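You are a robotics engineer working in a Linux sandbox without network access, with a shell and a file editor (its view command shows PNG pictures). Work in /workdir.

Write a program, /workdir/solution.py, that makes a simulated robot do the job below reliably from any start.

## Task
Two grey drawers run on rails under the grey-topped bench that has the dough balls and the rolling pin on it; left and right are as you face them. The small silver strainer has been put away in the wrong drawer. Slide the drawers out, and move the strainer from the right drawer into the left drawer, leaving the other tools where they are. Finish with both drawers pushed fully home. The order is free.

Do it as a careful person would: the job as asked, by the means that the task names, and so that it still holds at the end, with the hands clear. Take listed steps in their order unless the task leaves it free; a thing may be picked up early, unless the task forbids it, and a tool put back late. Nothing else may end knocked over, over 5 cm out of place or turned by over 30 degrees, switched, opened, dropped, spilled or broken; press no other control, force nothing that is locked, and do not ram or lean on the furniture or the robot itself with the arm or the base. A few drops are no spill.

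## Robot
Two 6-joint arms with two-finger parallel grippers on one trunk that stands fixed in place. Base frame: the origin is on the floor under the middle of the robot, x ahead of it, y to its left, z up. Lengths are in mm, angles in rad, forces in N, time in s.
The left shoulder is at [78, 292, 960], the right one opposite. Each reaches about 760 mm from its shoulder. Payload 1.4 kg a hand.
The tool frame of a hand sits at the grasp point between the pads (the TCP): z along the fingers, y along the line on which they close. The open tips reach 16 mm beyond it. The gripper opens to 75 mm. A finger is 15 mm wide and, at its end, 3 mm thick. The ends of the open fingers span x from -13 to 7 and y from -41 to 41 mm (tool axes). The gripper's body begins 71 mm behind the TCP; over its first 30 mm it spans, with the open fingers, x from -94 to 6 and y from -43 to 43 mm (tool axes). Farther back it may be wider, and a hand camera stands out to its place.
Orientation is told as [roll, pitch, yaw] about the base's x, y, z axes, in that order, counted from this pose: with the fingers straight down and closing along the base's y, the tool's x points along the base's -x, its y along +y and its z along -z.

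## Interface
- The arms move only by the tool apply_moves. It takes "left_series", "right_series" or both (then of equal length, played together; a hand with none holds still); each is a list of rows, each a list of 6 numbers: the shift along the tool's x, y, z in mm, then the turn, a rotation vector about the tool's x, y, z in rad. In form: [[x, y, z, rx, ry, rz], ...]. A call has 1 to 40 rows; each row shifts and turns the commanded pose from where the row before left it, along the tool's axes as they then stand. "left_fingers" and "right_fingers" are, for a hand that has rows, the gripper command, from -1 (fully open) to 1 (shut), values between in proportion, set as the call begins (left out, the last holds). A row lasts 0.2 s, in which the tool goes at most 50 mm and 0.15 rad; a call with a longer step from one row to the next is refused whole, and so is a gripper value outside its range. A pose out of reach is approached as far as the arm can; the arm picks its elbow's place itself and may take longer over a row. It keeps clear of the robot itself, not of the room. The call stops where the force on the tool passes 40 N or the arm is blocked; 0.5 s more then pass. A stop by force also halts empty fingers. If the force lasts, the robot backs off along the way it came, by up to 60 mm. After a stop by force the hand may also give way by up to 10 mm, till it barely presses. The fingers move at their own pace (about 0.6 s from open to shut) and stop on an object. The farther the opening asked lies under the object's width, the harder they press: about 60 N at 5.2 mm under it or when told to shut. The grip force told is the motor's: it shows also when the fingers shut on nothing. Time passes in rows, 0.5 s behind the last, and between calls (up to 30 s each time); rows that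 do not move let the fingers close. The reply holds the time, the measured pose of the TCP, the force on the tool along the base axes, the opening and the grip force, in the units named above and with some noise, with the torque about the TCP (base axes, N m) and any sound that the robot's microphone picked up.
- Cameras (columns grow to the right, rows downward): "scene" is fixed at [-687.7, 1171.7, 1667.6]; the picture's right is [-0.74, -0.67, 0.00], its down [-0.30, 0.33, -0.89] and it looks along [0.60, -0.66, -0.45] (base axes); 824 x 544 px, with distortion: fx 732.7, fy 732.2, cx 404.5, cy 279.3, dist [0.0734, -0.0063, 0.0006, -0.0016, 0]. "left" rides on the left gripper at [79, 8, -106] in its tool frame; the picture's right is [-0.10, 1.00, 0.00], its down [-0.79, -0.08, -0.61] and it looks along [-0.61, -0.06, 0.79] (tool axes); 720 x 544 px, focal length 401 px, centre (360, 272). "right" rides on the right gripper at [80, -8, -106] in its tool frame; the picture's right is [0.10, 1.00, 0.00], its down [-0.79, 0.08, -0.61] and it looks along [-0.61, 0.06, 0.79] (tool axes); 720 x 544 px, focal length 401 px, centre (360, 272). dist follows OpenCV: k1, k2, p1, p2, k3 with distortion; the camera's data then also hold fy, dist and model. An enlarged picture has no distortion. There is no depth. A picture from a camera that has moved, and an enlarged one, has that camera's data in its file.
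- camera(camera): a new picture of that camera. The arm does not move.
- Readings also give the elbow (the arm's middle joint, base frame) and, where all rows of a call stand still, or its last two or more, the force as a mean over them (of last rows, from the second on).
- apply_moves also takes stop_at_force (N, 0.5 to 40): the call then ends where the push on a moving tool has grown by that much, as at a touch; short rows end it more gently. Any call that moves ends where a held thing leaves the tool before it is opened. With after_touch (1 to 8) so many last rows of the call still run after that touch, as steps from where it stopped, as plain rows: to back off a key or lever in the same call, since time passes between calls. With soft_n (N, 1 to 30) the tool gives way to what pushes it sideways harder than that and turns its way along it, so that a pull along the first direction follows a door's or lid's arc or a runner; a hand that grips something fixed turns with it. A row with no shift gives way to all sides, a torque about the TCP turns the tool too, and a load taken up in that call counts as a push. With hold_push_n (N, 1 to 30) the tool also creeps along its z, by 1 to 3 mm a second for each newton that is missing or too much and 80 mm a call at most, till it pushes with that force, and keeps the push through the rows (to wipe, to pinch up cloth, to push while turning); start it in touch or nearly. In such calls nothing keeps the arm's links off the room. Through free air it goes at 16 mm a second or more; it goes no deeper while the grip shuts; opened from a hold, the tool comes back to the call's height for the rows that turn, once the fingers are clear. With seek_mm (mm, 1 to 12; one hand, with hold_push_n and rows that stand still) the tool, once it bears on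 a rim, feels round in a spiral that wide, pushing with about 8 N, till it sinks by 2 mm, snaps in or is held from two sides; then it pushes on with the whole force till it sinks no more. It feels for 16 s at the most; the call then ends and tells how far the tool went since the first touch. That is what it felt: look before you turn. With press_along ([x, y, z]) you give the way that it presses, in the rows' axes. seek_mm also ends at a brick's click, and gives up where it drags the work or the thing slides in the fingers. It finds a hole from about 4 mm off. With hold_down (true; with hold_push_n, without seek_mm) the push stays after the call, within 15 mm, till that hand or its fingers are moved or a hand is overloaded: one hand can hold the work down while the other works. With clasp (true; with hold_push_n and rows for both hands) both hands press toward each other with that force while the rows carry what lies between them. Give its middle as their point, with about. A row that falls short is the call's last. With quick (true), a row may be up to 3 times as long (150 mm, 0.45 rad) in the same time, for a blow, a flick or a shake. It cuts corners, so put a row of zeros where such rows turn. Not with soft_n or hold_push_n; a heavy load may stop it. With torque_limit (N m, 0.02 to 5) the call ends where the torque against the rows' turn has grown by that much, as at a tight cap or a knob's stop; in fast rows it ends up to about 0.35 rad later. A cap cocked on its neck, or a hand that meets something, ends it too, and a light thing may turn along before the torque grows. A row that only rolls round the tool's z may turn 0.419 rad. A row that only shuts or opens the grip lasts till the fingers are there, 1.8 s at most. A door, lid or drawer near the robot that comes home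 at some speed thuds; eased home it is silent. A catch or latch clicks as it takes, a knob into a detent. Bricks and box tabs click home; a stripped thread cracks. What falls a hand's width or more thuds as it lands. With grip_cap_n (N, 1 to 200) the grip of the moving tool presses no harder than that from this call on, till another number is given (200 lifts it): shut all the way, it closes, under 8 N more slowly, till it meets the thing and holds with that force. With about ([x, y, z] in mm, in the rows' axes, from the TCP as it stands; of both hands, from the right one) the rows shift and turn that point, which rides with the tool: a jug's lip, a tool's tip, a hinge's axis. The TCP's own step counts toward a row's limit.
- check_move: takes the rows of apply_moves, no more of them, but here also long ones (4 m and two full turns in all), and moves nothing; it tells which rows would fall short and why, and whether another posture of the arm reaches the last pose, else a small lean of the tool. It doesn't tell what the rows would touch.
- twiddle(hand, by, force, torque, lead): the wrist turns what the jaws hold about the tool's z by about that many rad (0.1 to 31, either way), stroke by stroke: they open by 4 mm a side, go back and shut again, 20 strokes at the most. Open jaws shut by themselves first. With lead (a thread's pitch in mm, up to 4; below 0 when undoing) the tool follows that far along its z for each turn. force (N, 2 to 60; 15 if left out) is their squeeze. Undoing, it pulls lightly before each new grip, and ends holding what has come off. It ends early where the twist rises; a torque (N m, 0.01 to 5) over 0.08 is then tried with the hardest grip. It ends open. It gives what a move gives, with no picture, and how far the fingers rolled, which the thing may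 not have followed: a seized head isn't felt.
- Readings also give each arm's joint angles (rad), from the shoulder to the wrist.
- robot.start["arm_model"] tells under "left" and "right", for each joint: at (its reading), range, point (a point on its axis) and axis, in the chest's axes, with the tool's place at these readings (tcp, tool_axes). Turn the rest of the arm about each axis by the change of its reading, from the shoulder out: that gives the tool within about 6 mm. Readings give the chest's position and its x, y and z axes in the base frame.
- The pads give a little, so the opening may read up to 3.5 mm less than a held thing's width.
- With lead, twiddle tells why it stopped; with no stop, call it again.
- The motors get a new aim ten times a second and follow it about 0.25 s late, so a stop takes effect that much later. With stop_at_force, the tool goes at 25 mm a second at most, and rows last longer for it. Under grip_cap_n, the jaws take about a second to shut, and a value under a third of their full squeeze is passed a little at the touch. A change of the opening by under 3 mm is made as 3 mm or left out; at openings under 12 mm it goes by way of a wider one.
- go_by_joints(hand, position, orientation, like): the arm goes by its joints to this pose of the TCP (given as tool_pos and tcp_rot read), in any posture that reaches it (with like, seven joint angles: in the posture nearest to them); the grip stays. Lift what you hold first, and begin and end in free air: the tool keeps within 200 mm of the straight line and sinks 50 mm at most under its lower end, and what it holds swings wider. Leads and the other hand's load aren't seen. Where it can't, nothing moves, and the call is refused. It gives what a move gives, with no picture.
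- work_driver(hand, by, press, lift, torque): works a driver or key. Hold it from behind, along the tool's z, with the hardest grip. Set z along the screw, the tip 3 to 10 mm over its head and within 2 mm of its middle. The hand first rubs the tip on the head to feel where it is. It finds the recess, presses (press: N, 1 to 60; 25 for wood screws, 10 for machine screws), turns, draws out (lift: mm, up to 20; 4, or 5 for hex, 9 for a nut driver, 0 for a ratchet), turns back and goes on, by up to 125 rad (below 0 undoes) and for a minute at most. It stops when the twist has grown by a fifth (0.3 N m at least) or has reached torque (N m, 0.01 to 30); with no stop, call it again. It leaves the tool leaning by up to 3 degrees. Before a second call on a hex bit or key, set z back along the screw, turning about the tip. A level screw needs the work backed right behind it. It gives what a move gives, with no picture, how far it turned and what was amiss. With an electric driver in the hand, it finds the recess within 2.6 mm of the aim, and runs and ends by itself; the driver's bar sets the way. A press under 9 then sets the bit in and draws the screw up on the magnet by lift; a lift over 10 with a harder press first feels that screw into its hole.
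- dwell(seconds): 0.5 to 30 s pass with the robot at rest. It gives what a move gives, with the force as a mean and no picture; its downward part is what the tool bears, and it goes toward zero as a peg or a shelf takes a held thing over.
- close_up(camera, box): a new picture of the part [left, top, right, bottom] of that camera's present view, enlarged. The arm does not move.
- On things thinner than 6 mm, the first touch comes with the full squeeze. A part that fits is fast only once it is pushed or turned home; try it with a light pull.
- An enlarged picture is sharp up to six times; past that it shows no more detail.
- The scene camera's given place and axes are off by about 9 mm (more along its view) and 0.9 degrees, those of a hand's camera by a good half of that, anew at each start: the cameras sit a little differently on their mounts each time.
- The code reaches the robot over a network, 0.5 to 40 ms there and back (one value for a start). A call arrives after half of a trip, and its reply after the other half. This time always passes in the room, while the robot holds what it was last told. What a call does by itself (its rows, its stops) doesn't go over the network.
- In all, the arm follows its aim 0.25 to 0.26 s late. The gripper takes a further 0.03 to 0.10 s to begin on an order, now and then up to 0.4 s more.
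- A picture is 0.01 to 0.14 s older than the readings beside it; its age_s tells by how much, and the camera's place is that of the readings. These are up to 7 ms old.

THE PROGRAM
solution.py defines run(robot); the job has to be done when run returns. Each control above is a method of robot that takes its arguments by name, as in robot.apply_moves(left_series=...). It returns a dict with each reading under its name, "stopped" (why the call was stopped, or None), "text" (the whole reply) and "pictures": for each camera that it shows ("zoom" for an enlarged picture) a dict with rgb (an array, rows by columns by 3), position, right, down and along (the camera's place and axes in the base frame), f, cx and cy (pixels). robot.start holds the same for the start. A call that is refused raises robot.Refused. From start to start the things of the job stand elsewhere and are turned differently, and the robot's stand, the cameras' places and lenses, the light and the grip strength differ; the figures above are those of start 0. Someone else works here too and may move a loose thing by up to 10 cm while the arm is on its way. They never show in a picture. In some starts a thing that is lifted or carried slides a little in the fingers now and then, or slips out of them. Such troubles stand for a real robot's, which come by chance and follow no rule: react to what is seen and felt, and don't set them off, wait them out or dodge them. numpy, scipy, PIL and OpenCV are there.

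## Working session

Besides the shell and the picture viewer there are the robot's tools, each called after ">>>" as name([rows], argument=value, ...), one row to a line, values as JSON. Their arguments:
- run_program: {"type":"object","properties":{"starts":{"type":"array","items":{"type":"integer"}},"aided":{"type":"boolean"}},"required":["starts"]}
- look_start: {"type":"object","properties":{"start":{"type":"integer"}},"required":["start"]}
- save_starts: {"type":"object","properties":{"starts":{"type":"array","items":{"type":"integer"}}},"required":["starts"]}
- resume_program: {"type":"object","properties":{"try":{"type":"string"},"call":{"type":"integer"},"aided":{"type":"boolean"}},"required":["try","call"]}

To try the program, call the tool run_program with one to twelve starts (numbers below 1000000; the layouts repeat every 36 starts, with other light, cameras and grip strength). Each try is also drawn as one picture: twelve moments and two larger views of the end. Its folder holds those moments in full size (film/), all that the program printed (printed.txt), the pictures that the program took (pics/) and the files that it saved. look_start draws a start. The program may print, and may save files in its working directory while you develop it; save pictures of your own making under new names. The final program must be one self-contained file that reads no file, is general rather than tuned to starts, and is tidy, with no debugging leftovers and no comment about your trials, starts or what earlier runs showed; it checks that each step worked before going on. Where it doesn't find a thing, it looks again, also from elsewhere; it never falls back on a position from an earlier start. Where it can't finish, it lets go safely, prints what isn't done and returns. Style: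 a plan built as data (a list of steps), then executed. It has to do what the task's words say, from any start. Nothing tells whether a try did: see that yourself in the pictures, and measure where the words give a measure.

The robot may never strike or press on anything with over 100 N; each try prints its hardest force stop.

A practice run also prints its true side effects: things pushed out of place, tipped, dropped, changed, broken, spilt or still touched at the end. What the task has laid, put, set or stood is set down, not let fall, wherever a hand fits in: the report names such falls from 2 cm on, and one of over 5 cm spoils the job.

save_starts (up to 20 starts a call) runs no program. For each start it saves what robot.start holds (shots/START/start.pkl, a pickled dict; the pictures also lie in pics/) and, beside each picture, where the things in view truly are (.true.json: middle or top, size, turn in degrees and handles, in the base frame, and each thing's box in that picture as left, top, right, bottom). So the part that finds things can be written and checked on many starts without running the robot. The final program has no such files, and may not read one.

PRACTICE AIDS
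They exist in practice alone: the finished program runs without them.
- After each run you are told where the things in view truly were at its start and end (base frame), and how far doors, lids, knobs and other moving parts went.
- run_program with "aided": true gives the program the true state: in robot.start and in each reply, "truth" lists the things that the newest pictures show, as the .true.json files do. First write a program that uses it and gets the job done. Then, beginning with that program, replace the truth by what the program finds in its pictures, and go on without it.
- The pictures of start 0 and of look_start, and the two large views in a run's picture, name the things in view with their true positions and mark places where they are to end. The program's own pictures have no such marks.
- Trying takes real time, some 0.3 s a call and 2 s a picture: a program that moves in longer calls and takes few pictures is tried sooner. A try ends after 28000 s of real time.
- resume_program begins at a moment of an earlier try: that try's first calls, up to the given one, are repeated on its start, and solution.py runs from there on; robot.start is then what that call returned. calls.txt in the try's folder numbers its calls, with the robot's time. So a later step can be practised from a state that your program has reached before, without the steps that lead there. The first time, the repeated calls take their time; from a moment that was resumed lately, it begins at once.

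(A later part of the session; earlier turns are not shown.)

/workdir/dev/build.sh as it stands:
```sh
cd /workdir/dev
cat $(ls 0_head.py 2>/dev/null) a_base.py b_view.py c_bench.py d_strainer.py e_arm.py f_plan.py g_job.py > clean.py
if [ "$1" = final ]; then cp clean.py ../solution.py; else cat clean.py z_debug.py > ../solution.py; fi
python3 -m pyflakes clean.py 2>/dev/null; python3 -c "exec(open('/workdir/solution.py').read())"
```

```bash
cd /workdir/dev && cat b_view.py d_strainer.py z_debug.py; cat build.sh clean.py
```

```text
# ---------------------------------------------------------------------------------------------
# Pictures of the hand cameras
# ---------------------------------------------------------------------------------------------

# The two edges of a finger that stand out in its camera's picture, in the tool frame, with y
# counted from the finger's pad.
FINGER_OUTER = np.array([(7, 1.5, 15), (7, 3.8, 4), (7, 5.5, -8), (7, 9.8, -20), (7, 15, -32),
                         (7, 20, -44)])
FINGER_INNER = np.array([(-4, 0, 15), (-13, 0, 6), (-20, 0, -3), (-24.5, 0, -12), (-30, 0, -21),
                         (-36, 0, -30)])


def sample(image, pixels):
    """The image's values at these pixels, interpolated; zero outside it."""
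    return map_coordinates(image, [pixels[..., 1], pixels[..., 0]], order=1, prefilter=False)


def blurred(image, width):
    return cv2.GaussianBlur(image, (0, 0), width)


def samples_along(line, count):
    """Points on every piece of a polyline, and the direction of the line at each."""
    share = (np.arange(count)[:, None, None] + 0.5) / count
    steps = np.diff(line, axis=0)
    return (line[:-1] + share * steps).reshape(-1, 3), np.tile(unit(steps), (count, 1))


@dataclass(eq=False)
class View:
    """A picture, with the tool's pose and opening as read, the camera's pose on the tool, and
    the camera's pose in the frame in which things are sought."""
    grey: np.ndarray
    focal: float
    centre: np.ndarray
    tool: np.ndarray
    opening: float
    mount: np.ndarray
    camera: np.ndarray

    def shrunk(self, factor):
        grey = cv2.resize(self.grey, None, fx=1 / factor, fy=1 / factor, interpolation=cv2.INTER_AREA)
        return replace(self, grey=grey, focal=self.focal / factor,
                       centre=(self.centre + 0.5) / factor - 0.5)

    def pixels(self, camera, points):
        """Where points show, the camera's pose being given in their frame."""
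        seen = (points - camera[:3, 3]) @ camera[:3, :3]
        return self.centre + self.focal * seen[..., :2] / np.maximum(seen[..., 2:], 1.0)

    def rays(self, pixels):
        flat = (pixels - self.centre) / self.focal
        return unit(np.concatenate([flat, np.ones_like(flat[..., :1])], -1))

    @cached_property
    def slope(self):
        light = np.log(blurred(self.grey, 1.0) + 8)
        return [cv2.Sobel(light, -1, 1 - k, k) / 8 for k in (0, 1)]

    def finger_edge(self, edge, side):
        return (edge + self.opening / 2 * EY) * (1, side, 1)

    @cached_property
    def clear(self):
        """One where the gripper does not hide the room, else zero."""
        mask = np.ones(self.grey.shape, np.uint8)
        finger = np.r_[FINGER_OUTER, FINGER_INNER, [(7, 27, -58), (-60, 0, -58)]]
        parts = [self.finger_edge(finger, side) for side in (1, -1)]
        for part in parts + [grid((-40, 10), (-66, 66), (-56, -80))]:
            outline = cv2.convexHull(self.pixels(self.mount, part).astype(np.int32))
            cv2.fillConvexPoly(mask, outline, 0)
        margin = np.ones([2 * round(self.focal / 80) + 1] * 2)
        return cv2.erode(mask, margin, borderValue=0).astype(np.float32)

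    def finger_match(self, errors):
        """How well the fingers' outline shows if the camera sits off its place by each error."""
        edges = [(FINGER_OUTER, 1)] + [(FINGER_INNER, -1)] * (self.opening > 24)
        total = 0
        for (edge, outward), side in itertools.product(edges, (1, -1)):
            points, along = samples_along(self.finger_edge(edge, side), 5)
            way = unit(self.pixels(self.mount, points + along) - self.pixels(self.mount, points))
            pixels = self.pixels(self.mount, points - errors[:, None])
            gx, gy = [sample(slope, pixels) for slope in self.slope]
            total = total + np.tanh(outward * side * (gx * way[:, 1] - gy * way[:, 0]) / 0.08).sum(-1)
        return total

    def detail(self, blur):
        """The strength of fine detail, and its direction as a vector at twice its angle."""
        gx, gy = self.slope
        xx, xy, yy = [blurred(part, blur) for part in (gx * gx, gx * gy, gy * gy)]
        return xx + yy, yy - xx, -2 * xy

    @cached_property
    def noise(self):
        return max(np.quantile(self.detail(1.0)[0][self.clear > 0], 0.3), 2e-5)

    @cached_property
    def grain(self):
        strength, *direction = self.detail(1.0)
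        return [part / (strength + 5 * self.noise) * self.clear for part in direction]

    @cached_property
    def speckle(self):
        """Toward one where the picture has fine detail that runs in all directions."""
        strength, *direction = self.detail(3.0)
        mixed = strength - np.hypot(*direction)
        return mixed / (0.25 * strength + 0.75 * mixed + 5 * self.noise) * self.clear

    @cached_property
    def busy(self):
        """One on and near the sharp edges of things, zero on plain surfaces."""
        sharp = blurred(sum((slope - blurred(slope, 2.0)) ** 2 for slope in self.slope), 1.0)
        edges = sharp > max(6 * np.quantile(sharp[self.clear > 0], 0.3), 0.012 ** 2)
        return cv2.morphologyEx(edges.astype(np.float32), cv2.MORPH_CLOSE, np.ones((9, 9)))

    def line_match(self, points, ways):
        """From -1 to 1, how clearly a line runs through each point in the given direction."""
        pixels = self.pixels(self.camera, points)
        dx, dy = np.moveaxis(unit(self.pixels(self.camera, points + ways) - pixels), -1, 0)
        cosine, sine = self.grain
        return sample(cosine, pixels) * (dx * dx - dy * dy) + sample(sine, pixels) * 2 * dx * dy

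    @cached_property
    def lines(self):
        """The straight lines of the room in the picture, as pairs of end pixels."""
        even = (255 * (self.grey / 255) ** 0.6).astype(np.uint8)
        found = cv2.createLineSegmentDetector(cv2.LSD_REFINE_STD, quant=1.2).detect(even)[0]
        ends = np.zeros((0, 2, 2)) if found is None else found.reshape(-1, 2, 2).astype(float)
        inner = ends[:, :1] + np.linspace(0.1, 0.9, 5)[:, None] * np.diff(ends, axis=1)
        long = np.linalg.norm(ends[:, 1] - ends[:, 0], axis=-1) > 14
        return ends[long & (sample(self.clear, inner).mean(-1) > 0.5)]


def view_of(picture, tool, opening, mount_error):
    """The view of a picture, in which things are sought in the tool frame."""
    axes = Rotation.from_matrix(np.c_[picture["right"], picture["down"], picture["along"]])
    mount = shifted(np.linalg.inv(tool) @ pose(axes.as_matrix(), picture["position"]), mount_error)
    grey = cv2.cvtColor(picture["rgb"], cv2.COLOR_RGB2GRAY).astype(np.float32)
    return View(grey, picture["f"], np.array([picture["cx"], picture["cy"]]), tool, opening, mount, mount)


def mount_error(views):
    """How far the camera sits from the place that the views assume, told by the fingers."""
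    best = np.zeros(3)
    for reach, step in ((13.5, 1.5), (1.6, 0.4)):
        errors = best + grid(*[span(reach, step)] * 3)
        best = errors[np.argmax(sum(view.finger_match(errors) for view in views))]
    return best

# ---------------------------------------------------------------------------------------------
# The strainer. Its frame lies in the middle of the rim, with x away from the handle and z out
# of the bowl.
# ---------------------------------------------------------------------------------------------

RIM_RADIUS = 34.0
AT_REST = pose(about(EY, -13.6), (0, 0, FLOOR_Z + 34.2))
OVERTURN = pose(about(EX, 180))
FACE_DOWN = shifted(OVERTURN, (FLOOR_Z + 1.5) * EZ)


def circle(radius, count, height=0.0):
    angles = np.linspace(0, 2 * np.pi, count + 1)
    return np.c_[radius * np.cos(angles), radius * np.sin(angles), np.full(count + 1, height)]


def joined(lines):
    return tuple(np.concatenate(part) for part in zip(*lines))


RIM = samples_along(circle(RIM_RADIUS, 28), 1)
WIRES = joined(
    [samples_along(np.array([(-38, 9 * side, 0), (-55, 6 * side, 0)]), 3) for side in (1, -1)]
    + [samples_along(np.array([(-55, 6 * side, 0), (-135, 7.3 * side, 0)]), 12) for side in (1, -1)]
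    + [samples_along(np.array([(-135, 7.3, 0), (-140, 3, 0), (-140, -3, 0), (-135, -7.3, 0)]), 1),
       samples_along(np.array([(37, 7, 0), (44, 6, 0), (46.5, 0, 0), (44, -6, 0), (37, -7, 0)]), 1)])
BESIDE_WIRES = joined([samples_along(np.array([(-60, y, 0), (-130, y, 0)]), 6) for y in (-13, 0, 13)])
MESH = np.r_[circle(22, 8)[1:], circle(10, 4)[1:]]

# The strainer's body as spheres: centre and radius.
STRAINER_SPHERES = np.array([(*point, 6) for point in circle(30, 12, -3)[1:]]
                            + [(0, 0, -10, 24), (42, 0, 0, 5)]
                            + [(x, y, 0, 1.5) for x in range(-50, -141, -15) for y in (-6, 6)])


def outline_match(views, poses, outline):
    """How well an outline, given as points and directions, shows in these poses."""
    points, ways = place(poses, outline[0]), outline[1] @ np.swapaxes(poses[..., :3, :3], -1, -2)
    return np.mean([view.line_match(points, ways).mean(-1) for view in views], 0)


def edge_on(views, poses):
    """The share of the views in which the strainer would look like any straight line."""
    sights = [unit(poses[..., :3, 3] - view.camera[:3, 3]) for view in views]
    return np.clip(2 - np.abs((sights * poses[..., :3, 2]).sum(-1)) / 0.2, 0, 1).mean(0)


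def mesh_match(views, points):
    return np.mean([sample(view.speckle, view.pixels(view.camera, points)).mean(-1)
                    for view in views], 0)


def strainer_match(views, poses):
    """About one where the pictures show the strainer in this pose, and near zero elsewhere."""
    beside = np.maximum(outline_match(views, poses, BESIDE_WIRES), 0)
    return (0.4 * outline_match(views, poses, RIM) + 0.25 * mesh_match(views, place(poses, MESH))
            + 0.35 * (outline_match(views, poses, WIRES) - 0.6 * beside))


def hover(poses):
    """How far the strainer's bowl and its handle's end lie above the drawers' floor."""
    upward = np.clip(poses[..., 2, 2], -1, 0)
    bowl = poses[..., 2, 3] - 1.5 - (RIM_RADIUS - 1.5) * np.sqrt(1 - upward ** 2)
    handle = place(poses, grid((-138,), (-6, 6), (0,)))[..., 2].min(-1) - 1.5
    return np.stack([bowl, handle], -1) - FLOOR_Z


def polish(views, guess, cost):
    """The pose near a guess that the pictures show best, less a cost."""
    random = np.random.default_rng(0)
    best, spread = guess, np.diag([3, 3, 3, 0.06, 0.05, 0.02])
    for _ in range(12):
        moves = random.normal(size=(240, 6)) @ spread
        moves[0] = 0
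        poses = poses_of(turn(moves[:, 3:]), moves[:, :3])
        order = np.argsort(cost(best @ poses) - strainer_match(views, best @ poses))[:24]
        middle = moves[order].mean(0)
        best = best @ pose(turn(middle[3:]), middle[:3])
        spread = np.linalg.qr(np.r_[(moves[order] - middle) / np.sqrt(24), 0.35 * spread], "r")
    return best


def find_strainer(views, places):
    """The likeliest pose of the strainer with its rim about one of these places."""
    def unrest(poses):
        heights = hover(poses)
        off_floor = 0.02 * np.log1p((heights / 3) ** 2) + 0.02 * np.maximum(-heights - 2, 0)
        rolled = 0.02 * np.log1p((poses[..., 2, 1] / 0.05) ** 2)
        return off_floor.sum(-1) + rolled + 0.5 * edge_on(views, poses)

    places = places[np.argsort(-mesh_match(views, places[:, None] + MESH))[:2500]]
    leans = np.r_[[np.zeros(3)], circle(0.25, 8)[1:], circle(0.55, 10)[1:], circle(0.9, 14)[1:]]
    rims = poses_of(turn(leans)[None], places[:, None]).reshape(-1, 4, 4)
    scores = (outline_match(views, rims, RIM) * (1 - edge_on(views, rims))
              + 0.6 * mesh_match(views, place(rims, MESH)))
    spins = poses_of(turn(np.radians(np.arange(0, 360, 1.5))[:, None] * EZ), np.zeros(3))
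    tips = poses_of(turn(np.radians(span(14, 7))[:, None] * EY), np.zeros(3))
    found = []
    for _ in range(4):
        rim = rims[np.argmax(scores)]
        scores[np.linalg.norm(rims[:, :3, 3] - rim[:3, 3], axis=-1) < 12] = -1
        tries = (rim @ spins[:, None] @ tips).reshape(-1, 4, 4)
        tries = np.r_[tries, tries @ OVERTURN]
        found.append(polish(views, tries[np.argmax(strainer_match(views, tries) - unrest(tries) / 3)], unrest))
    return max(found, key=lambda result: strainer_match(views, result) - unrest(result))


def refind_strainer(view, expected):
    """The likeliest pose of the strainer near the expected one."""
    def surprise(poses):
        squares = (poses - expected) ** 2
        return squares[..., :3, 3].sum(-1) / 8000 + squares[..., :3, :3].sum((-1, -2))

    shifts = grid(span(26, 2), span(26, 2), span(12, 4))
    tries = poses_of(expected[:3, :3], expected[:3, 3] + shifts)
    return polish([view], tries[np.argmax(strainer_match([view], tries) - surprise(tries))], surprise)


def certainty(views, strainer, slides):
    """How well those parts of the strainer match that the pictures would show in this pose."""
    shown = 0
    for view, (outline, weight) in itertools.product(views, ((RIM, 0.65), (WIRES, 0.35))):
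        points = place(strainer, outline[0])
        clear = sample(view.clear, view.pixels(view.camera, points))
        shown += weight * np.mean(clear * in_sight(points, view.camera[:3, 3], slides))
    return strainer_match(views, strainer) / (0.3 + 0.7 * shown / len(views))


def strainer_mask(view, strainer):
    """One in the part of a picture that the strainer takes up."""
    mask = np.zeros(view.grey.shape, np.float32)
    for part in (np.r_[circle(41, 16), circle(33, 12, -22), circle(22, 8, -35), [(52, 0, 0)]],
                 grid((-30, -146), (-14, 14), (-3, 3))):
        pixels = view.pixels(view.camera, place(strainer, part))
        cv2.fillConvexPoly(mask, cv2.convexHull(pixels.astype(np.int32)), 1)
    return mask


class Clutter:
    """Tells how far points are from the things that lie in a drawer; inside them, below zero.

    A cell is taken as filled if no picture shows a plain surface there and two pictures show it
    against the drawer's lit floor. The strainer is left out.
    """
    CELL = 4.0

    def __init__(self, views, name, slides, strainer=None):
        origin = drawer_origin(name, slides)
        axes = [np.arange(INSIDE_FRONT + 16, INSIDE_BACK - 4, self.CELL), span(160, self.CELL),
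                FLOOR_Z + np.arange(0, 100, self.CELL)]
        cells = np.stack(np.meshgrid(*axes, indexing="ij"), -1) + origin
        layers = cells[:, :, 2:17]
        seen, bare = np.zeros((2, *layers.shape[:3]), int)
        for view in views:
            eye, pixels = view.camera[:3, 3], view.pixels(view.camera, layers)
            shown = (sample(view.clear, pixels) > 0.5) & in_sight(layers, eye, slides)
            bare += shown & (sample(view.busy, pixels) < 0.5)
            behind = eye + (layers - eye) * (FLOOR_Z - eye[2]) / (layers[..., 2:] - eye[2])
            shown &= (behind[..., 0] < SHADE_X) & (np.abs(behind[..., 1] - origin[1]) < INSIDE_HALF - 14)
            if strainer is not None:
                shown &= sample(strainer_mask(view, strainer), pixels) < 0.5
< truncated lines 312-1499 >
...er's rim may lie: upright, face down, or on something.
RIM_HEIGHTS = FLOOR_Z + np.array([34, 4, 19, 48, 62, 76, 90])


def bench_from(sightings):
    """The bench's pose in the base frame, if two sightings from well apart agree on it."""
    for (_, *first), (_, *second) in itertools.combinations(sightings, 2):
        read, true = [second[k][:3, 3] - first[k][:3, 3] for k in (0, 1)]
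        rotation = turn(np.arctan2(np.cross(true, read)[2], true[:2] @ read[:2]) * EZ)
        slant = turn_vector(first[0][:3, :3].T @ rotation @ first[1][:3, :3])
        agreed = np.linalg.norm(rotation @ true - read) < 22 and np.linalg.norm(slant) < 0.25
        if agreed and np.linalg.norm(read) > 150:
            middle = first[0][:3, 3] + read / 2 - rotation @ (first[1][:3, 3] + true / 2)
            return pose(rotation, middle * (1, 1, 0))
    return None


class Job:
    """What the robot knows of the drawers, and the things that it can do with them."""

    def __init__(self, robot):
        self.arms = [Arm(robot, hand) for hand in SIDE]
        self.slides, self.doubt = dict(SHUT), dict(SHUT)
        self.active = None  # the arm that is not parked
        self.laid = False  # whether the strainer was last set down in the left drawer as planned
        self.transfers = self.halts = 0  # how often it was reached for, and set down on the way

    def look(self, arm):
        """Takes a picture, and corrects by it where the hand and the drawers are thought to be.
        Returns its view in the bench frame, or None if it doesn't show enough of the bench."""
        view = arm.take_view()
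        tool_turn = square_up(view, (arm.pose @ view.mount)[:3, :3], 10) @ view.mount[:3, :3].T
        guess = pose(tool_turn, (np.linalg.inv(arm.bench) @ view.tool)[:3, 3]) @ view.mount
        fix = fit_edges(view, guess, self.slides, {name: self.doubt[name] + 6 for name in SIDE})
        if not fix.good:
            return None
        arm.learn(view.tool, fix.camera @ np.linalg.inv(view.mount))
        for name in SIDE:
            if fix.met[name] >= 25:
                trust = 1.0 if self.doubt[name] else 0.4
                self.slides[name] += trust * (fix.slides[name] - self.slides[name])
                self.doubt[name] = 0.0
        return replace(view, camera=fix.camera)

    def look_from(self, arm, stand):
        """Looks from this tool pose and, if the bench doesn't show there, from higher up."""
        self.travel(arm, stand)
        if self.look(arm):
            return True
        higher = shifted(stand, (-20, 0, 50))
        if hand_risk(arm, higher[None], arm.read("opening"), self.slides)[0] > 1:
            return False
        arm.go([higher])
        view = self.look(arm)
        arm.go([stand])
        return view is not None

    def travel(self, arm, goal):
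        if self.active is not arm:
            self.park()
        self.active = arm
        arm.take_aim()
        arm.go(plan_travel(arm, goal, self.slides))

    def park(self):
        """Takes the hand that was last at work out of the way."""
        if self.active:
            self.travel(self.active, self.active.as_true(park_reading(self.active.hand)))
        self.active = None

    def note_mishap(self):
        """Has the next plans avoid the hand's present pose, and the next looks doubt the slides."""
        if self.active:
            self.active.mishaps.append(self.active.pose)
        self.doubt = {name: max(doubt, 10.0) for name, doubt in self.doubt.items()}

    def find_drawers(self):
        """Learns where each camera sits on its hand, and looks for the bench from several places."""
        for arm in self.arms:
            arm.take_aim()
            raised = shifted(arm.reading, max(980 - arm.reading[2, 3], 0) * EZ)
            arm.go_as_read([raised, home_reading(arm.hand)])
            views = []
            for opening in (0, OPEN):
                arm.set_fingers(opening)
                views.append(arm.take_view())
            arm.mount_error = arm.mount_error + mount_error(views)
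        sightings, bench = [], None
        for stand, arm in itertools.product([(0, 250), (35, 200), (-35, 200), (0, 450)], self.arms):
            if bench is None:
                arm.go_as_read([home_reading(arm.hand, *stand)])
                view = arm.take_view()
                fix = find_bench(view)
                if fix.share > 0.68 and min(fix.met["left"], fix.met["right"]) >= 20:
                    sightings.append((arm, view.tool, fix.camera @ np.linalg.inv(view.mount)))
                    bench = bench_from(sightings)
        if bench is None:
            raise Trouble("the two drawers were not seen")
        for arm in self.arms:
            arm.bench, arm.bench_turn = bench, bench[:3, :3]
            arm.go_as_read([park_reading(arm.hand)])
        for arm, reading, true in sightings:
            arm.learn(reading, true)

    def stroke(self, name, arm, grip, end):
        """Takes a drawer by its handle and slides it toward an end. Tells whether it was felt to
        come to a stop."""
        arm.set_fingers(BAR_OPENING)
        if not self.look_from(arm, backed(bar_grip(name, self.slides, grip), BAR_APPROACH)):
            raise Trouble(f"the {name} drawer's handle was not seen")
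        held, outward = bar_grip(name, self.slides, grip), end > 0
        try:
            arm.follow([backed(held, 40), held])
            if not 7 < arm.set_fingers(0, grip_cap_n=200) < 17:
                raise Trouble(f"the {name} drawer's handle was missed")
            way = -EX if outward and end > self.slides[name] else EX
            stopped = arm.drag(way, abs(end - self.slides[name]), to_stop=not outward)
        finally:
            if 7 < arm.read("opening") < 17:
                self.slides[name], self.doubt[name] = float(np.clip(-arm.pose[0, 3], 0, TRAVEL)), 20.0
            arm.set_fingers(24)
            arm.go([backed(arm.pose, BAR_APPROACH)], CREEP)
        self.look(arm)
        return stopped

    def slide_out(self, name):
        for _ in range(4):
            before, plan = self.slides[name], plan_stroke(self.arms, name, TRAVEL, self.slides)
            if plan:
                self.stroke(name, *plan)
            if self.slides[name] < before + 15:
                break
        if self.slides[name] < 200:
            raise Trouble(f"the {name} drawer came out only {self.slides[name]:.0f} mm")

    def push_home(self, name):
        for _ in range(4):
            before = self.slides[name]
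            plan = plan_stroke(self.arms, name, 0.0, {**self.slides, name: max(before, 1.0)})
            if plan and self.stroke(name, *plan) and self.slides[name] < 7:
                return
            if self.slides[name] > before - 15:
                break
        raise Trouble(f"the {name} drawer still stands out {self.slides[name]:.0f} mm")

    def view_drawer(self, name, stands):
        """Looks into a drawer from these stands, with the hand that reaches them best."""
        origin = drawer_origin(name, self.slides)
        plans = {arm: [plan_view(arm, origin + eye, origin + target, self.slides)
                       for eye, target in stands] for arm in self.arms}
        arm = min(plans, key=lambda arm: sum(cost for cost, _ in plans[arm]) + 0.1 * (arm.hand != name))
        views = []
        for _, goal in plans[arm]:
            self.travel(arm, goal)
            if arm.read("opening") < OPEN - 2:
                arm.set_fingers(OPEN)
            views.append(self.look(arm))
        return [view for view in views if view]

    def survey(self, name):
        views = self.view_drawer(name, STANDS)
        if len(views) < 3:
            views += self.view_drawer(name, MORE_STANDS)
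        if len(views) < 3:
            raise Trouble(f"the {name} drawer was not seen well")
        return views

    def spot_strainer(self, views, heights):
        """The strainer's pose, if the views of some drawers show it with its rim near these heights."""
        places = grid(np.arange(INSIDE_FRONT + 20, INSIDE_BACK - 30, 3), span(INSIDE_HALF + 10, 3), (0,))
        found = []
        for name, height in itertools.product(views, heights):
            origin = drawer_origin(name, self.slides) + height * EZ
            strainer = find_strainer(views[name], places + origin)
            found.append((certainty(views[name], strainer, self.slides), strainer))
        best, strainer = max(found, key=lambda option: option[0])
        return strainer if best > 0.52 else None

    def search_strainer(self, views):
        """The strainer's pose in either drawer, however it lies. Adds views where it needs them."""
        for more_stands in (False, True):
            for name in SIDE if more_stands else ():
                views[name] += self.view_drawer(name, MORE_STANDS)
            for heights in (RIM_HEIGHTS[:2], RIM_HEIGHTS):
                strainer = self.spot_strainer(views, heights)
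                if strainer is not None:
                    return strainer
        raise Trouble("the strainer was not seen")

    def is_put_away(self, strainer):
        """Whether the strainer lies low inside the left drawer. If it fell there or lies on top of
        something, it is taken up and set down again, unless that has been tried time and again."""
        enough = self.transfers > 4
        if strainer is None or not (self.laid or enough):
            return False
        centres = place(strainer, STRAINER_SPHERES[:, :3]) - drawer_origin("left", self.slides)
        top = (centres[:, 2] + STRAINER_SPHERES[:, 3]).max()
        return (centres[:, 0].min() > INSIDE_FRONT - 8 and np.abs(centres[:, 1]).max() < INSIDE_HALF + 8
                and top < (FRONT_TOP_Z - 4 if enough else RIM_Z - 6))

    def move_strainer(self):
        """Takes the strainer on, till it is seen to lie well in the left drawer."""
        for _ in range(6):
            views = {"left": self.survey("left")}
            if self.laid and self.is_put_away(self.spot_strainer(views, RIM_HEIGHTS[:2])):
                return
            views["right"] = self.survey("right")
            strainer = self.search_strainer(views)
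            if self.is_put_away(strainer):
                return
            clutter = [Clutter(views[name], name, self.slides, strainer) for name in SIDE]
            may_halt = self.halts < 2 and strainer[1, 3] < 0
            self.take_over(strainer, plan_next_transfer(self.arms, strainer, self.slides, clutter, may_halt))
        raise Trouble("the strainer doesn't lie well")

    def take_over(self, strainer, transfer):
        """Picks the strainer up and sets it down. What the readings mean over its new place is
        learnt first, since the strainer will block the camera's view there."""
        arm, grasp, way_out, way_in = transfer.arm, transfer.grasp, transfer.way_out, transfer.way_in
        self.look_from(arm, way_in[-1])
        over_place = arm.reading, arm.pose
        self.look_from(arm, way_out[-1])
        arm.set_fingers(grasp.opening)
        retreat = way_out[2:]
        try:
            arm.follow([way_out[2]])
            if not self.sight_strainer(arm, strainer, grasp, 22):
                raise Trouble("the strainer is no longer where it was seen")
            retreat, self.laid = way_out[1:], False
            self.transfers += 1
            arm.follow([way_out[1]])
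            self.sight_strainer(arm, strainer, grasp, 14)
            arm.follow([way_out[1], shifted(way_out[0], -grasp.sink * EZ)])
            if not grasp.holds(arm.set_fingers(0, grip_cap_n=40)):
                raise Trouble("the strainer was missed")
            arm.take_aim()
            low = shifted(way_in[0], (arm.pose[2, 3] - way_out[0][2, 3]) * EZ)
            retreat = []
            self.carry(arm, grasp, way_out, [*transfer.carry, *way_in[-2:0:-1], low], over_place)
            retreat, self.laid = way_in[1:], transfer.landing[1, 3] > 0
            self.halts += not self.laid
        except Trouble:
            arm.mishaps.append(way_out[0])
            raise
        finally:
            arm.take_aim()
            arm.set_fingers(grasp.release)
            arm.follow(retreat or [shifted(arm.pose, max(way_out[-1][2, 3] - arm.pose[2, 3], 1) * EZ)], 20)

    def sight_strainer(self, arm, strainer, grasp, leeway):
        """Tells whether the strainer shows from close by, within so many mm of where it should.
        If so, corrects by it where the hand is thought to be."""
        view = arm.take_view()
        view = replace(view, camera=arm.pose @ view.mount).shrunk(2)
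        seen = refind_strainer(view, strainer)
        shift = ((strainer - seen) @ grasp.tool)[:3, 3]
        twist = turn_vector(seen[:3, :3] @ strainer[:3, :3].T)[2]
        if certainty([view], seen, self.slides) < 0.4 or np.linalg.norm(shift) > leeway or abs(twist) > 0.17:
            return False
        arm.learn(view.tool, shifted(arm.pose, shift))
        return True

    def carry(self, arm, grasp, way_out, way_on, over_place):
        """Takes the held strainer through these poses, or else back to where it lay."""
        passed = [way_out[0]]
        try:
            for corner in [*way_out[1:], *way_on]:
                if corner is way_on[0]:
                    arm.learn(*over_place)
                arm.follow([corner], 12 if min(corner[2, 3], passed[-1][2, 3]) < way_out[-1][2, 3] - 30 else 30)
                if not grasp.holds(arm.read("opening")):
                    raise Trouble("the strainer slipped out")
                passed.append(corner)
        except Trouble:
            if grasp.holds(arm.set_fingers(0)):
                arm.follow(passed[::-1])
            raise


@dataclass
class Step:
    """What is to be done, the job's method that does it and checks it, and how often to try."""
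    what: str
    action: Callable
    arguments: tuple = ()
    tries: int = 4


PLAN = [
    Step("find the two drawers", Job.find_drawers, tries=2),
    Step("slide the right drawer out", Job.slide_out, ("right",)),
    Step("slide the left drawer out", Job.slide_out, ("left",)),
    Step("move the strainer into the left drawer", Job.move_strainer, tries=8),
    Step("push the left drawer home", Job.push_home, ("left",)),
    Step("push the right drawer home", Job.push_home, ("right",)),
    Step("take the hands clear", Job.park),
]


def run(robot):
    job = Job(robot)
    for number, step in enumerate(PLAN):
        for _ in range(step.tries):
            try:
                step.action(job, *step.arguments)
                break
            except (Trouble, robot.Refused) as trouble:
                print(f"Trying to {step.what}: {trouble}")
                job.note_mishap()
        else:
            with suppress(Trouble, robot.Refused):
                job.park()
            print("Not done: " + "; ".join(rest.what for rest in PLAN[number:]))
            return
    print("The strainer lies in the left drawer, and both drawers are home.")
```

```bash
cd /workdir/dev && cat z_debug.py; cat build.sh; tail -30 d_strainer.py
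```

```text
import pickle, time, traceback
np.set_printoptions(suppress=True, precision=1, linewidth=220)
_LOG=[]; _N=[0]; _JOB=[None]; _LAST={}
def log(*a):
    _LOG.append(' '.join(str(x) for x in a)); open('log.txt','w').write('\n'.join(_LOG)+'\n')
def _wrap(owner,name,after,before=None):
    old=getattr(owner,name) if not isinstance(owner,dict) else owner[name]
    def new(*a,**k):
        t=time.process_time()
        if before: before(*a,**k)
        try: r=old(*a,**k)
        except Trouble as e: log('TROUBLE in',name,e); raise
        after(r,time.process_time()-t,*a,**k); return r
    if isinstance(owner,dict): owner[name]=new
    else: setattr(owner,name,new)
def _rows(r,t,s,rows,aim,**o):
    e=s.reading; extra=[l for l in s.reply['text'].split('\n') if not l.startswith(('left_','right_','chest','head','clock','stops so')) and 'joints allow' not in l and l.strip()]
    log(' ',s.hand[0],s.reply['clock'],len(rows),s.pose[:3,3],'lag',e[:3,3]-s.aim[:3,3],np.degrees(turn_vector(e[:3,:3]@s.aim[:3,:3].T)),'F',np.array(s.read('wrist_force')),'op',s.read('opening'),s.read('grip_force'),*(['EXTRA',extra] if extra else []))
_wrap(Arm,'run_rows',_rows)
_wrap(Arm,'take_aim',lambda r,t,s:_rows(r,t,s,[],None))
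_wrap(Arm,'command',lambda r,t,s,*a,**k: r or log('  SHORT'))
_wrap(Arm,'follow',lambda r,t,s,path,*a,**k: log('  follow miss',s.pose[:3,3]-path[-1][:3,3]))
_wrap(Arm,'drag',lambda r,t,s,*a,**k: log('DRAG',a,k,'stopped',r,s.pose[:3,3]))
def _truth(v):
    tr={x['name']:x for x in v.rec['truth'] or []}
    return [[tr[n+' shaping bench drawer']['now'] for n in SIDE if n+' shaping bench drawer' in tr],*([tr['tea strainer'][k] for k in('centre','yaw','tilt','foot_top_z')] if 'tea strainer' in tr else [])]
def _take(self):
    r=self.robot.camera(camera=self.hand); p=r['pictures'][self.hand]
    v=view_of(p,self.reading,self.read('opening'),self.mount_error); _N[0]+=1; v.n=_N[0]
    v.rec=dict(p,tool=self.reading,opening=self.read('opening'),mount_error=self.mount_error,hand=self.hand,truth=r.get('truth'),clock=self.reply['clock'],bench=self.bench,guess=self.pose)
    if _JOB[0]: v.rec.update(slides0=dict(_JOB[0].slides),doubt0=dict(_JOB[0].doubt),slides=dict(_JOB[0].slides),camera=self.pose@v.mount)
    _LAST['view']=v; _save(v); return v
def _save(v):
    d=dict(v.rec); d['rgb']=cv2.imencode('.png',d['rgb'])[1]; pickle.dump(d,open('w%03d.pkl'%v.n,'wb'))
Arm.take_view=_take
def _look(r,t,j,arm):
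    v=_LAST['view']; fix=_LAST['fix']
    if r: r.n=v.n; v.rec.update(camera=r.camera)
    v.rec.update(slides=dict(j.slides),good=bool(r)); _save(v)
    d=np.linalg.inv(v.rec['guess'])@arm.pose
    log('LOOK',v.n,arm.hand,'good' if r else 'BAD',list(fix.met.values()),'%.2f'%fix.share,'corr',arm.pose[:3,3]-v.rec['guess'][:3,3],np.degrees(turn_vector(d[:3,:3])),'off',arm.offset,'slides',np.array(list(j.slides.values())),*_truth(v))
_wrap(Job,'look',_look)
_wrap(Job,'__init__',lambda r,t,j,*a:_JOB.__setitem__(0,j))
G=globals()
_wrap(G,'fit_edges',lambda f,t,*a:_LAST.__setitem__('fix',f))
_wrap(G,'find_bench',lambda f,t,v:log('FIND',v.n,f.met,'%.2f'%f.share))
_wrap(G,'bench_from',lambda b,t,s:b is not None and log('BENCH',b[:3,3],np.degrees(turn_vector(b[:3,:3]))))
_wrap(G,'mount_error',lambda e,t,v:log('MOUNT',e))
_wrap(G,'plan_stroke',lambda r,t,arms,name,goal,sl:log('STROKE',name,goal,r and (r[0].hand,r[1],float(r[2])),'%.1fs'%t))
def _yaw(S): return round(float(np.degrees(np.arctan2(S[1,0],S[0,0]))))
_wrap(G,'find_strainer',lambda r,t,views,*a:log('STRAINER',[v.n for v in views],r[:3,3],_yaw(r),r[2,:3]*57.3,hover(r),'%.2f %.2f'%(strainer_match(views,r),certainty(views,r,_JOB[0].slides)),'%.1fs'%t))
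def _peek(r,t,view,exp):
    v=_LAST['view']; v.rec.update(expected=exp,seen=r); _save(v)
    log('PEEK',v.n,r[:3,3]-exp[:3,3],np.degrees(turn_vector(r[:3,:3]@exp[:3,:3].T)),'%.2f %.2f'%(strainer_match([view],r),certainty([view],r,_JOB[0].slides)),*_truth(v))
_wrap(G,'refind_strainer',_peek)
def _transfer(r,t,arms,strainer,slides,clutter,*a,**k):
    pickle.dump(dict(strainer=strainer,floor=None,slides=dict(slides),clutter=[c.__dict__ for c in clutter],arms=[{k:v for k,v in x.__dict__.items() if k not in('robot','reply')} for x in arms]),open('plan%03d.pkl'%_N[0],'wb'))
    if r is None: return log('TRANSFER none')
    P=r.way_in[0]@np.linalg.inv(r.grasp.tool)
    log('TRANSFER %.2f'%r.cost,r.arm.hand,'width',r.grasp.width,r.grasp.tool[:3,3],'z',r.grasp.tool[:3,2]*10,'out',r.way_out[2][:3,3]-r.way_out[0][:3,3],'to',P[:3,3],_yaw(P),'in',r.way_in[2][:3,3]-r.way_in[0][:3,3],'%.1fs'%t)
_wrap(G,"plan_next_transfer",_transfer)
def _fingers(r,t,s,opening,**o):
    if _DEEP and (o.get('grip_cap_n')==40 or _LAST.get('held')):
        _LAST['held']=opening==0; v=s.take_view(); log('HAND',v.n,r,*_truth(v))
def _before(s,opening,**o):
    if _DEEP and opening>0 and _LAST.get('held'):
        v=s.take_view(); log('HELD',v.n,s.pose[:3,3],*_truth(v))
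_DEEP=True
_wrap(Arm,'set_fingers',_fingers,_before)
_run=run
def run(robot):
    try: _run(robot)
    except Exception: log(traceback.format_exc()); print(traceback.format_exc()[-600:])
    log('END')
_wrap(Job,'sight_strainer',lambda r,t,j,arm,*a:log('  SIGHT',r,arm.pose[:3,3]-_LAST['view'].rec['guess'][:3,3]))
cd /workdir/dev
cat $(ls 0_head.py 2>/dev/null) a_base.py b_view.py c_bench.py d_strainer.py e_arm.py f_plan.py g_job.py > clean.py
if [ "$1" = final ]; then cp clean.py ../solution.py; else cat clean.py z_debug.py > ../solution.py; fi
python3 -m pyflakes clean.py 2>/dev/null; python3 -c "exec(open('/workdir/solution.py').read())"
    CELL = 4.0

    def __init__(self, views, name, slides, strainer=None):
        origin = drawer_origin(name, slides)
        axes = [np.arange(INSIDE_FRONT + 16, INSIDE_BACK - 4, self.CELL), span(160, self.CELL),
                FLOOR_Z + np.arange(0, 100, self.CELL)]
        cells = np.stack(np.meshgrid(*axes, indexing="ij"), -1) + origin
        layers = cells[:, :, 2:17]
        seen, bare = np.zeros((2, *layers.shape[:3]), int)
        for view in views:
            eye, pixels = view.camera[:3, 3], view.pixels(view.camera, layers)
            shown = (sample(view.clear, pixels) > 0.5) & in_sight(layers, eye, slides)
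            bare += shown & (sample(view.busy, pixels) < 0.5)
            behind = eye + (layers - eye) * (FLOOR_Z - eye[2]) / (layers[..., 2:] - eye[2])
            shown &= (behind[..., 0] < SHADE_X) & (np.abs(behind[..., 1] - origin[1]) < INSIDE_HALF - 14)
            if strainer is not None:
                shown &= sample(strainer_mask(view, strainer), pixels) < 0.5
            seen += shown
        lumps = label((bare == 0) & (seen >= 2))[0]
        free = np.ones(cells.shape[:3], bool)
        free[:, :, 2:17] = (lumps == 0) | (np.bincount(lumps.ravel())[lumps] < 50)
        free[-1, 0, 0] = False
        self.corner = cells[0, 0, 0]
        self.distance = distance_transform_edt(free, self.CELL) - distance_transform_edt(~free, self.CELL)
        known = (seen + bare)[::2, ::2, 0] >= 2
        self.floor_seen = layers[::2, ::2, 0][known] * (1, 1, 0)

    def gap(self, points):
        index = np.moveaxis((points - self.corner) / self.CELL, -1, 0)
        return map_coordinates(self.distance, index, order=1, cval=99.0, prefilter=False)
```

```bash
cd /workdir && for r in runs/017_start* ; do echo $r; grep -E "STROKE|DRAG|TROUBLE" $r/log.txt | tail -n 9 | cut -c1-170; done | head -130
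```

```text
runs/017_start68
STROKE left 320.0 None 0.1s
STROKE left 0.0 ('left', array([-90.,  25.,   0.]), 159.885615700806) 1.2s
DRAG (array([1., 0., 0.]), np.float64(162.38363761910114)) {'to_stop': False} stopped False [-159.9  181.9  750.2]
STROKE left 0.0 ('left', array([-90.,  45.,   0.]), 0.0) 0.6s
DRAG (array([1., 0., 0.]), np.float64(162.91272173705212)) {'to_stop': True} stopped True [  1.6 179.9 750.2]
STROKE right 0.0 ('right', array([90., 30.,  0.]), 148.46913092304433) 1.2s
DRAG (array([1., 0., 0.]), np.float64(168.94979190891738)) {'to_stop': False} stopped False [-148.6 -180.9  750.5]
STROKE right 0.0 ('right', array([90., 45.,  0.]), 0.0) 0.6s
DRAG (array([1., 0., 0.]), np.float64(153.69068144729601)) {'to_stop': True} stopped True [   0.9 -180.7  752.7]
runs/017_start69
DRAG (array([-1., -0., -0.]), np.float64(319.7464323671835)) {'to_stop': False} stopped False [-313.9 -171.8  747.8]
STROKE right 320.0 None 0.1s
STROKE left 320.0 ('left', array([-90.,  40.,   0.]), 320.0) 1.3s
DRAG (array([-1., -0., -0.]), np.float64(320.242759113913)) {'to_stop': False} stopped False [-319.5  175.8  747.5]
STROKE left 320.0 None 0.1s
STROKE left 0.0 ('left', array([-90.,  45.,   0.]), 0.0) 1.1s
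DRAG (array([1., 0., 0.]), np.float64(317.6045369619685)) {'to_stop': True} stopped True [  3.  182.4 752.6]
STROKE right 0.0 ('right', array([ 90.,  45., -10.]), 0.0) 1.1s
DRAG (array([1., 0., 0.]), np.float64(314.2347255530833)) {'to_stop': True} stopped True [   3.8 -185.7  752.8]
runs/017_start70
STROKE left 320.0 None 0.1s
STROKE left 0.0 ('left', array([-90.,  30.,   0.]), 159.16001501686668) 1.3s
DRAG (array([1., 0., 0.]), np.float64(160.24575648731758)) {'to_stop': False} stopped False [-160.2  180.3  749. ]
STROKE left 0.0 ('left', array([-90.,  45.,   0.]), 0.0) 0.7s
DRAG (array([1., 0., 0.]), np.float64(166.54778606969901)) {'to_stop': True} stopped True [ -1.  178.6 752.3]
STROKE right 0.0 ('right', array([90., 25.,  0.]), 139.0401528313728) 1.4s
DRAG (array([1., 0., 0.]), np.float64(179.53169083488038)) {'to_stop': False} stopped False [-141.7 -184.3  747.3]
STROKE right 0.0 ('right', array([90., 45.,  0.]), 0.0) 0.6s
DRAG (array([1., 0., 0.]), np.float64(138.63643495125189)) {'to_stop': True} stopped True [   2.8 -180.6  745.9]
runs/017_start71
STROKE left 320.0 None 0.2s
STROKE left 0.0 ('left', array([-90.,  20.,   0.]), 106.8162988156941) 0.9s
DRAG (array([1., 0., 0.]), np.float64(145.7369528932607)) {'to_stop': False} stopped False [-109.8  180.9  747.1]
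STROKE left 0.0 ('left', array([-90.,  55.,  10.]), 0.0) 0.4s
DRAG (array([1., 0., 0.]), np.float64(108.77171135540334)) {'to_stop': True} stopped True [ -3.  178.6 754.1]
STROKE right 0.0 ('right', array([90., 20.,  0.]), 77.46332214034501) 1.1s
DRAG (array([1., 0., 0.]), np.float64(184.2398968915231)) {'to_stop': False} stopped False [ -80.  -181.3  747.4]
STROKE right 0.0 ('right', array([90., 45.,  0.]), 0.0) 0.4s
DRAG (array([1., 0., 0.]), np.float64(82.1362538327496)) {'to_stop': True} stopped True [   1.5 -180.3  749.3]
runs/017_start77
STROKE left 320.0 None 0.1s
STROKE left 0.0 ('left', array([-90.,  20.,   0.]), 149.7694544805737) 1.1s
DRAG (array([1., 0., 0.]), np.float64(169.02896392208174)) {'to_stop': False} stopped False [-151.4  183.4  744.3]
STROKE left 0.0 ('left', array([-90.,  45.,   0.]), 0.0) 0.5s
DRAG (array([1., 0., 0.]), np.float64(153.74376682592754)) {'to_stop': True} stopped True [ -1.1 181.9 747.2]
STROKE right 0.0 ('right', array([90., 35.,  0.]), 267.5967002707776) 1.3s
DRAG (array([1., 0., 0.]), np.float64(48.902858433408255)) {'to_stop': False} stopped False [-267.  -180.4  749.6]
STROKE right 0.0 ('right', array([90., 45.,  0.]), 0.0) 1.1s
DRAG (array([1., 0., 0.]), np.float64(269.4298991548941)) {'to_stop': True} stopped True [   1.2 -180.2  751.5]
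runs/017_start78
STROKE left 320.0 None 0.1s
STROKE left 0.0 ('left', array([-90.,  20.,   0.]), 87.49731812245466) 1.2s
DRAG (array([1., 0., 0.]), np.float64(225.32985578612676)) {'to_stop': False} stopped False [-94.2 183.4 747.5]
STROKE left 0.0 ('left', array([-90.,  45.,   0.]), 0.0) 0.4s
DRAG (array([1., 0., 0.]), np.float64(95.79101344097558)) {'to_stop': True} stopped True [ -2.  181.3 749.3]
STROKE right 0.0 ('right', array([90., 15.,  0.]), 88.0534865940653) 1.2s
DRAG (array([1., 0., 0.]), np.float64(225.95883201970122)) {'to_stop': False} stopped False [ -89.9 -183.5  745.9]
STROKE right 0.0 ('right', array([90., 45.,  0.]), 0.0) 0.4s
DRAG (array([1., 0., 0.]), np.float64(92.7287303676045)) {'to_stop': True} stopped True [   0.6 -179.1  750.5]
runs/017_start80
DRAG (array([1., 0., 0.]), np.float64(306.2745710013939)) {'to_stop': True} stopped True [ -1.1 190.9 750.7]
STROKE left 0.0 ('left', array([-90.,  45.,   0.]), 0.0) 0.1s
TROUBLE in run_rows the left arm was stopped: stopped in row 3 (left hand): the force on the tool passed its limit at 40 N (the readings are from after the stop); the com
TROUBLE in command the left arm was stopped: stopped in row 3 (left hand): the force on the tool passed its limit at 40 N (the readings are from after the stop); the comm
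DRAG (array([1., 0., 0.]), np.float64(9.415338232291647)) {'to_stop': True} stopped True [ -5.1 178.9 743.7]
STROKE right 0.0 ('right', array([90., 35.,  0.]), 169.16379300851173) 0.9s
DRAG (array([1., 0., 0.]), np.float64(149.48223730904635)) {'to_stop': False} stopped False [-168.  -177.   749.9]
STROKE right 0.0 ('right', array([90., 45.,  0.]), 0.0) 0.6s
DRAG (array([1., 0., 0.]), np.float64(170.2835785898475)) {'to_stop': True} stopped True [   2.  -176.7  751. ]
runs/017_start81
STROKE left 320.0 None 0.1s
STROKE left 0.0 ('left', array([-90.,  25.,   0.]), 157.05114425876076) 1.2s
DRAG (array([1., 0., 0.]), np.float64(158.85546340714603)) {'to_stop': False} stopped False [-159.6  180.5  747.5]
STROKE left 0.0 ('left', array([-90.,  45.,   0.]), 0.0) 0.7s
DRAG (array([1., 0., 0.]), np.float64(162.13048750284594)) {'to_stop': True} stopped True [  1.4 181.8 748.4]
STROKE right 0.0 ('right', array([90., 30.,  0.]), 174.8337941450386) 1.3s
DRAG (array([1., 0., 0.]), np.float64(144.03794420402494)) {'to_stop': False} stopped False [-172.1 -178.1  750.8]
STROKE right 0.0 ('right', array([90., 45.,  0.]), 0.0) 0.7s
DRAG (array([1., 0., 0.]), np.float64(173.08180735069197)) {'to_stop': True} stopped True [   6.  -178.4  753.1]
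runs/017_start82
STROKE left 320.0 None 0.1s
STROKE left 0.0 ('left', array([-90.,  30.,   0.]), 149.70079522361496) 1.1s
DRAG (array([1., 0., 0.]), np.float64(169.54718868864083)) {'to_stop': False} stopped False [-151.1  179.7  749. ]
STROKE left 0.0 ('left', array([-90.,  45.,   0.]), 0.0) 0.6s
DRAG (array([1., 0., 0.]), np.float64(154.27262892893683)) {'to_stop': True} stopped True [ -1.4 179.1 749. ]
STROKE right 0.0 ('right', array([90., 30.,  0.]), 159.6653276967464) 1.2s
DRAG (array([1., 0., 0.]), np.float64(159.65110691563055)) {'to_stop': False} stopped False [-161.1 -181.   749.1]
STROKE right 0.0 ('right', array([90., 45.,  0.]), 0.0) 0.6s
DRAG (array([1., 0., 0.]), np.float64(163.4632304454182)) {'to_stop': True} stopped True [   1.5 -181.4  752.1]
runs/017_start83
STROKE left 320.0 None 0.1s
STROKE left 0.0 ('left', array([-90.,  30.,   0.]), 148.84026744210502) 1.2s
DRAG (array([1., 0., 0.]), np.float64(170.668010283025)) {'to_stop': False} stopped False [-153.4  182.6  749. ]
STROKE left 0.0 ('left', array([-90.,  45.,   0.]), 0.0) 0.6s
DRAG (array([1., 0., 0.]), np.float64(154.731752594662)) {'to_stop': True} stopped True [ -0.9 180.4 749.6]
STROKE right 0.0 ('right', array([90., 30.,  0.]), 159.59062492600407) 1.2s
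DRAG (array([1., 0., 0.]), np.float64(161.82198159918556)) {'to_stop': False} stopped False [-159.1 -180.1  749.3]
STROKE right 0.0 ('right', array([90., 45.,  0.]), 0.0) 0.7s
DRAG (array([1., 0., 0.]), np.float64(163.5554603520337)) {'to_stop': True} stopped True [  -1.1 -179.2  753. ]
runs/017_start85
STROKE left 320.0 None 0.1s
STROKE left 0.0 ('left', array([-90.,  15.,   0.]), 107.79291327580856) 1.1s
DRAG (array([1., 0., 0.]), np.float64(205.16370824186131)) {'to_stop': False} stopped False [-109.2  181.8  747.5]
STROKE left 0.0 ('left', array([-90.,  45.,   0.]), 0.0) 0.4s
DRAG (array([1., 0., 0.]), np.float64(110.54561887083267)) {'to_stop': True} stopped True [  2.6 180.9 751.6]
STROKE right 0.0 ('right', array([90., 15.,  0.]), 107.16757608329738) 0.9s
DRAG (array([1., 0., 0.]), np.float64(206.1304966312934)) {'to_stop': False} stopped False [-109.3 -181.5  748.2]
STROKE right 0.0 ('right', array([90., 45.,  0.]), 0.0) 0.4s
DRAG (array([1., 0., 0.]), np.float64(97.37252845193751)) {'to_stop': True} stopped True [   2.4 -179.9  749. ]
runs/017_start86
STROKE left 320.0 None 0.2s
STROKE left 0.0 ('left', array([-90.,  20.,   0.]), 87.64201277036949) 0.9s
DRAG (array([1., 0., 0.]), np.float64(165.7350067076414)) {'to_stop': False} stopped False [-90.5 183.  745. ]
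STROKE left 0.0 ('left', array([-90.,  45.,   0.]), 0.0) 0.4s
DRAG (array([1., 0., 0.]), np.float64(92.53833633547437)) {'to_stop': True} stopped True [  2.2 181.1 749.3]
STROKE right 0.0 ('right', array([90., 15.,  0.]), 109.87468950440285) 1.0s
DRAG (array([1., 0., 0.]), np.float64(159.14344643871556)) {'to_stop': False} stopped False [-112.9 -180.6  748.1]
STROKE right 0.0 ('right', array([90., 45.,  0.]), 0.0) 0.5s
DRAG (array([1., 0., 0.]), np.float64(114.21908340774006)) {'to_stop': True} stopped True [   0.8 -178.9  749.9]
```

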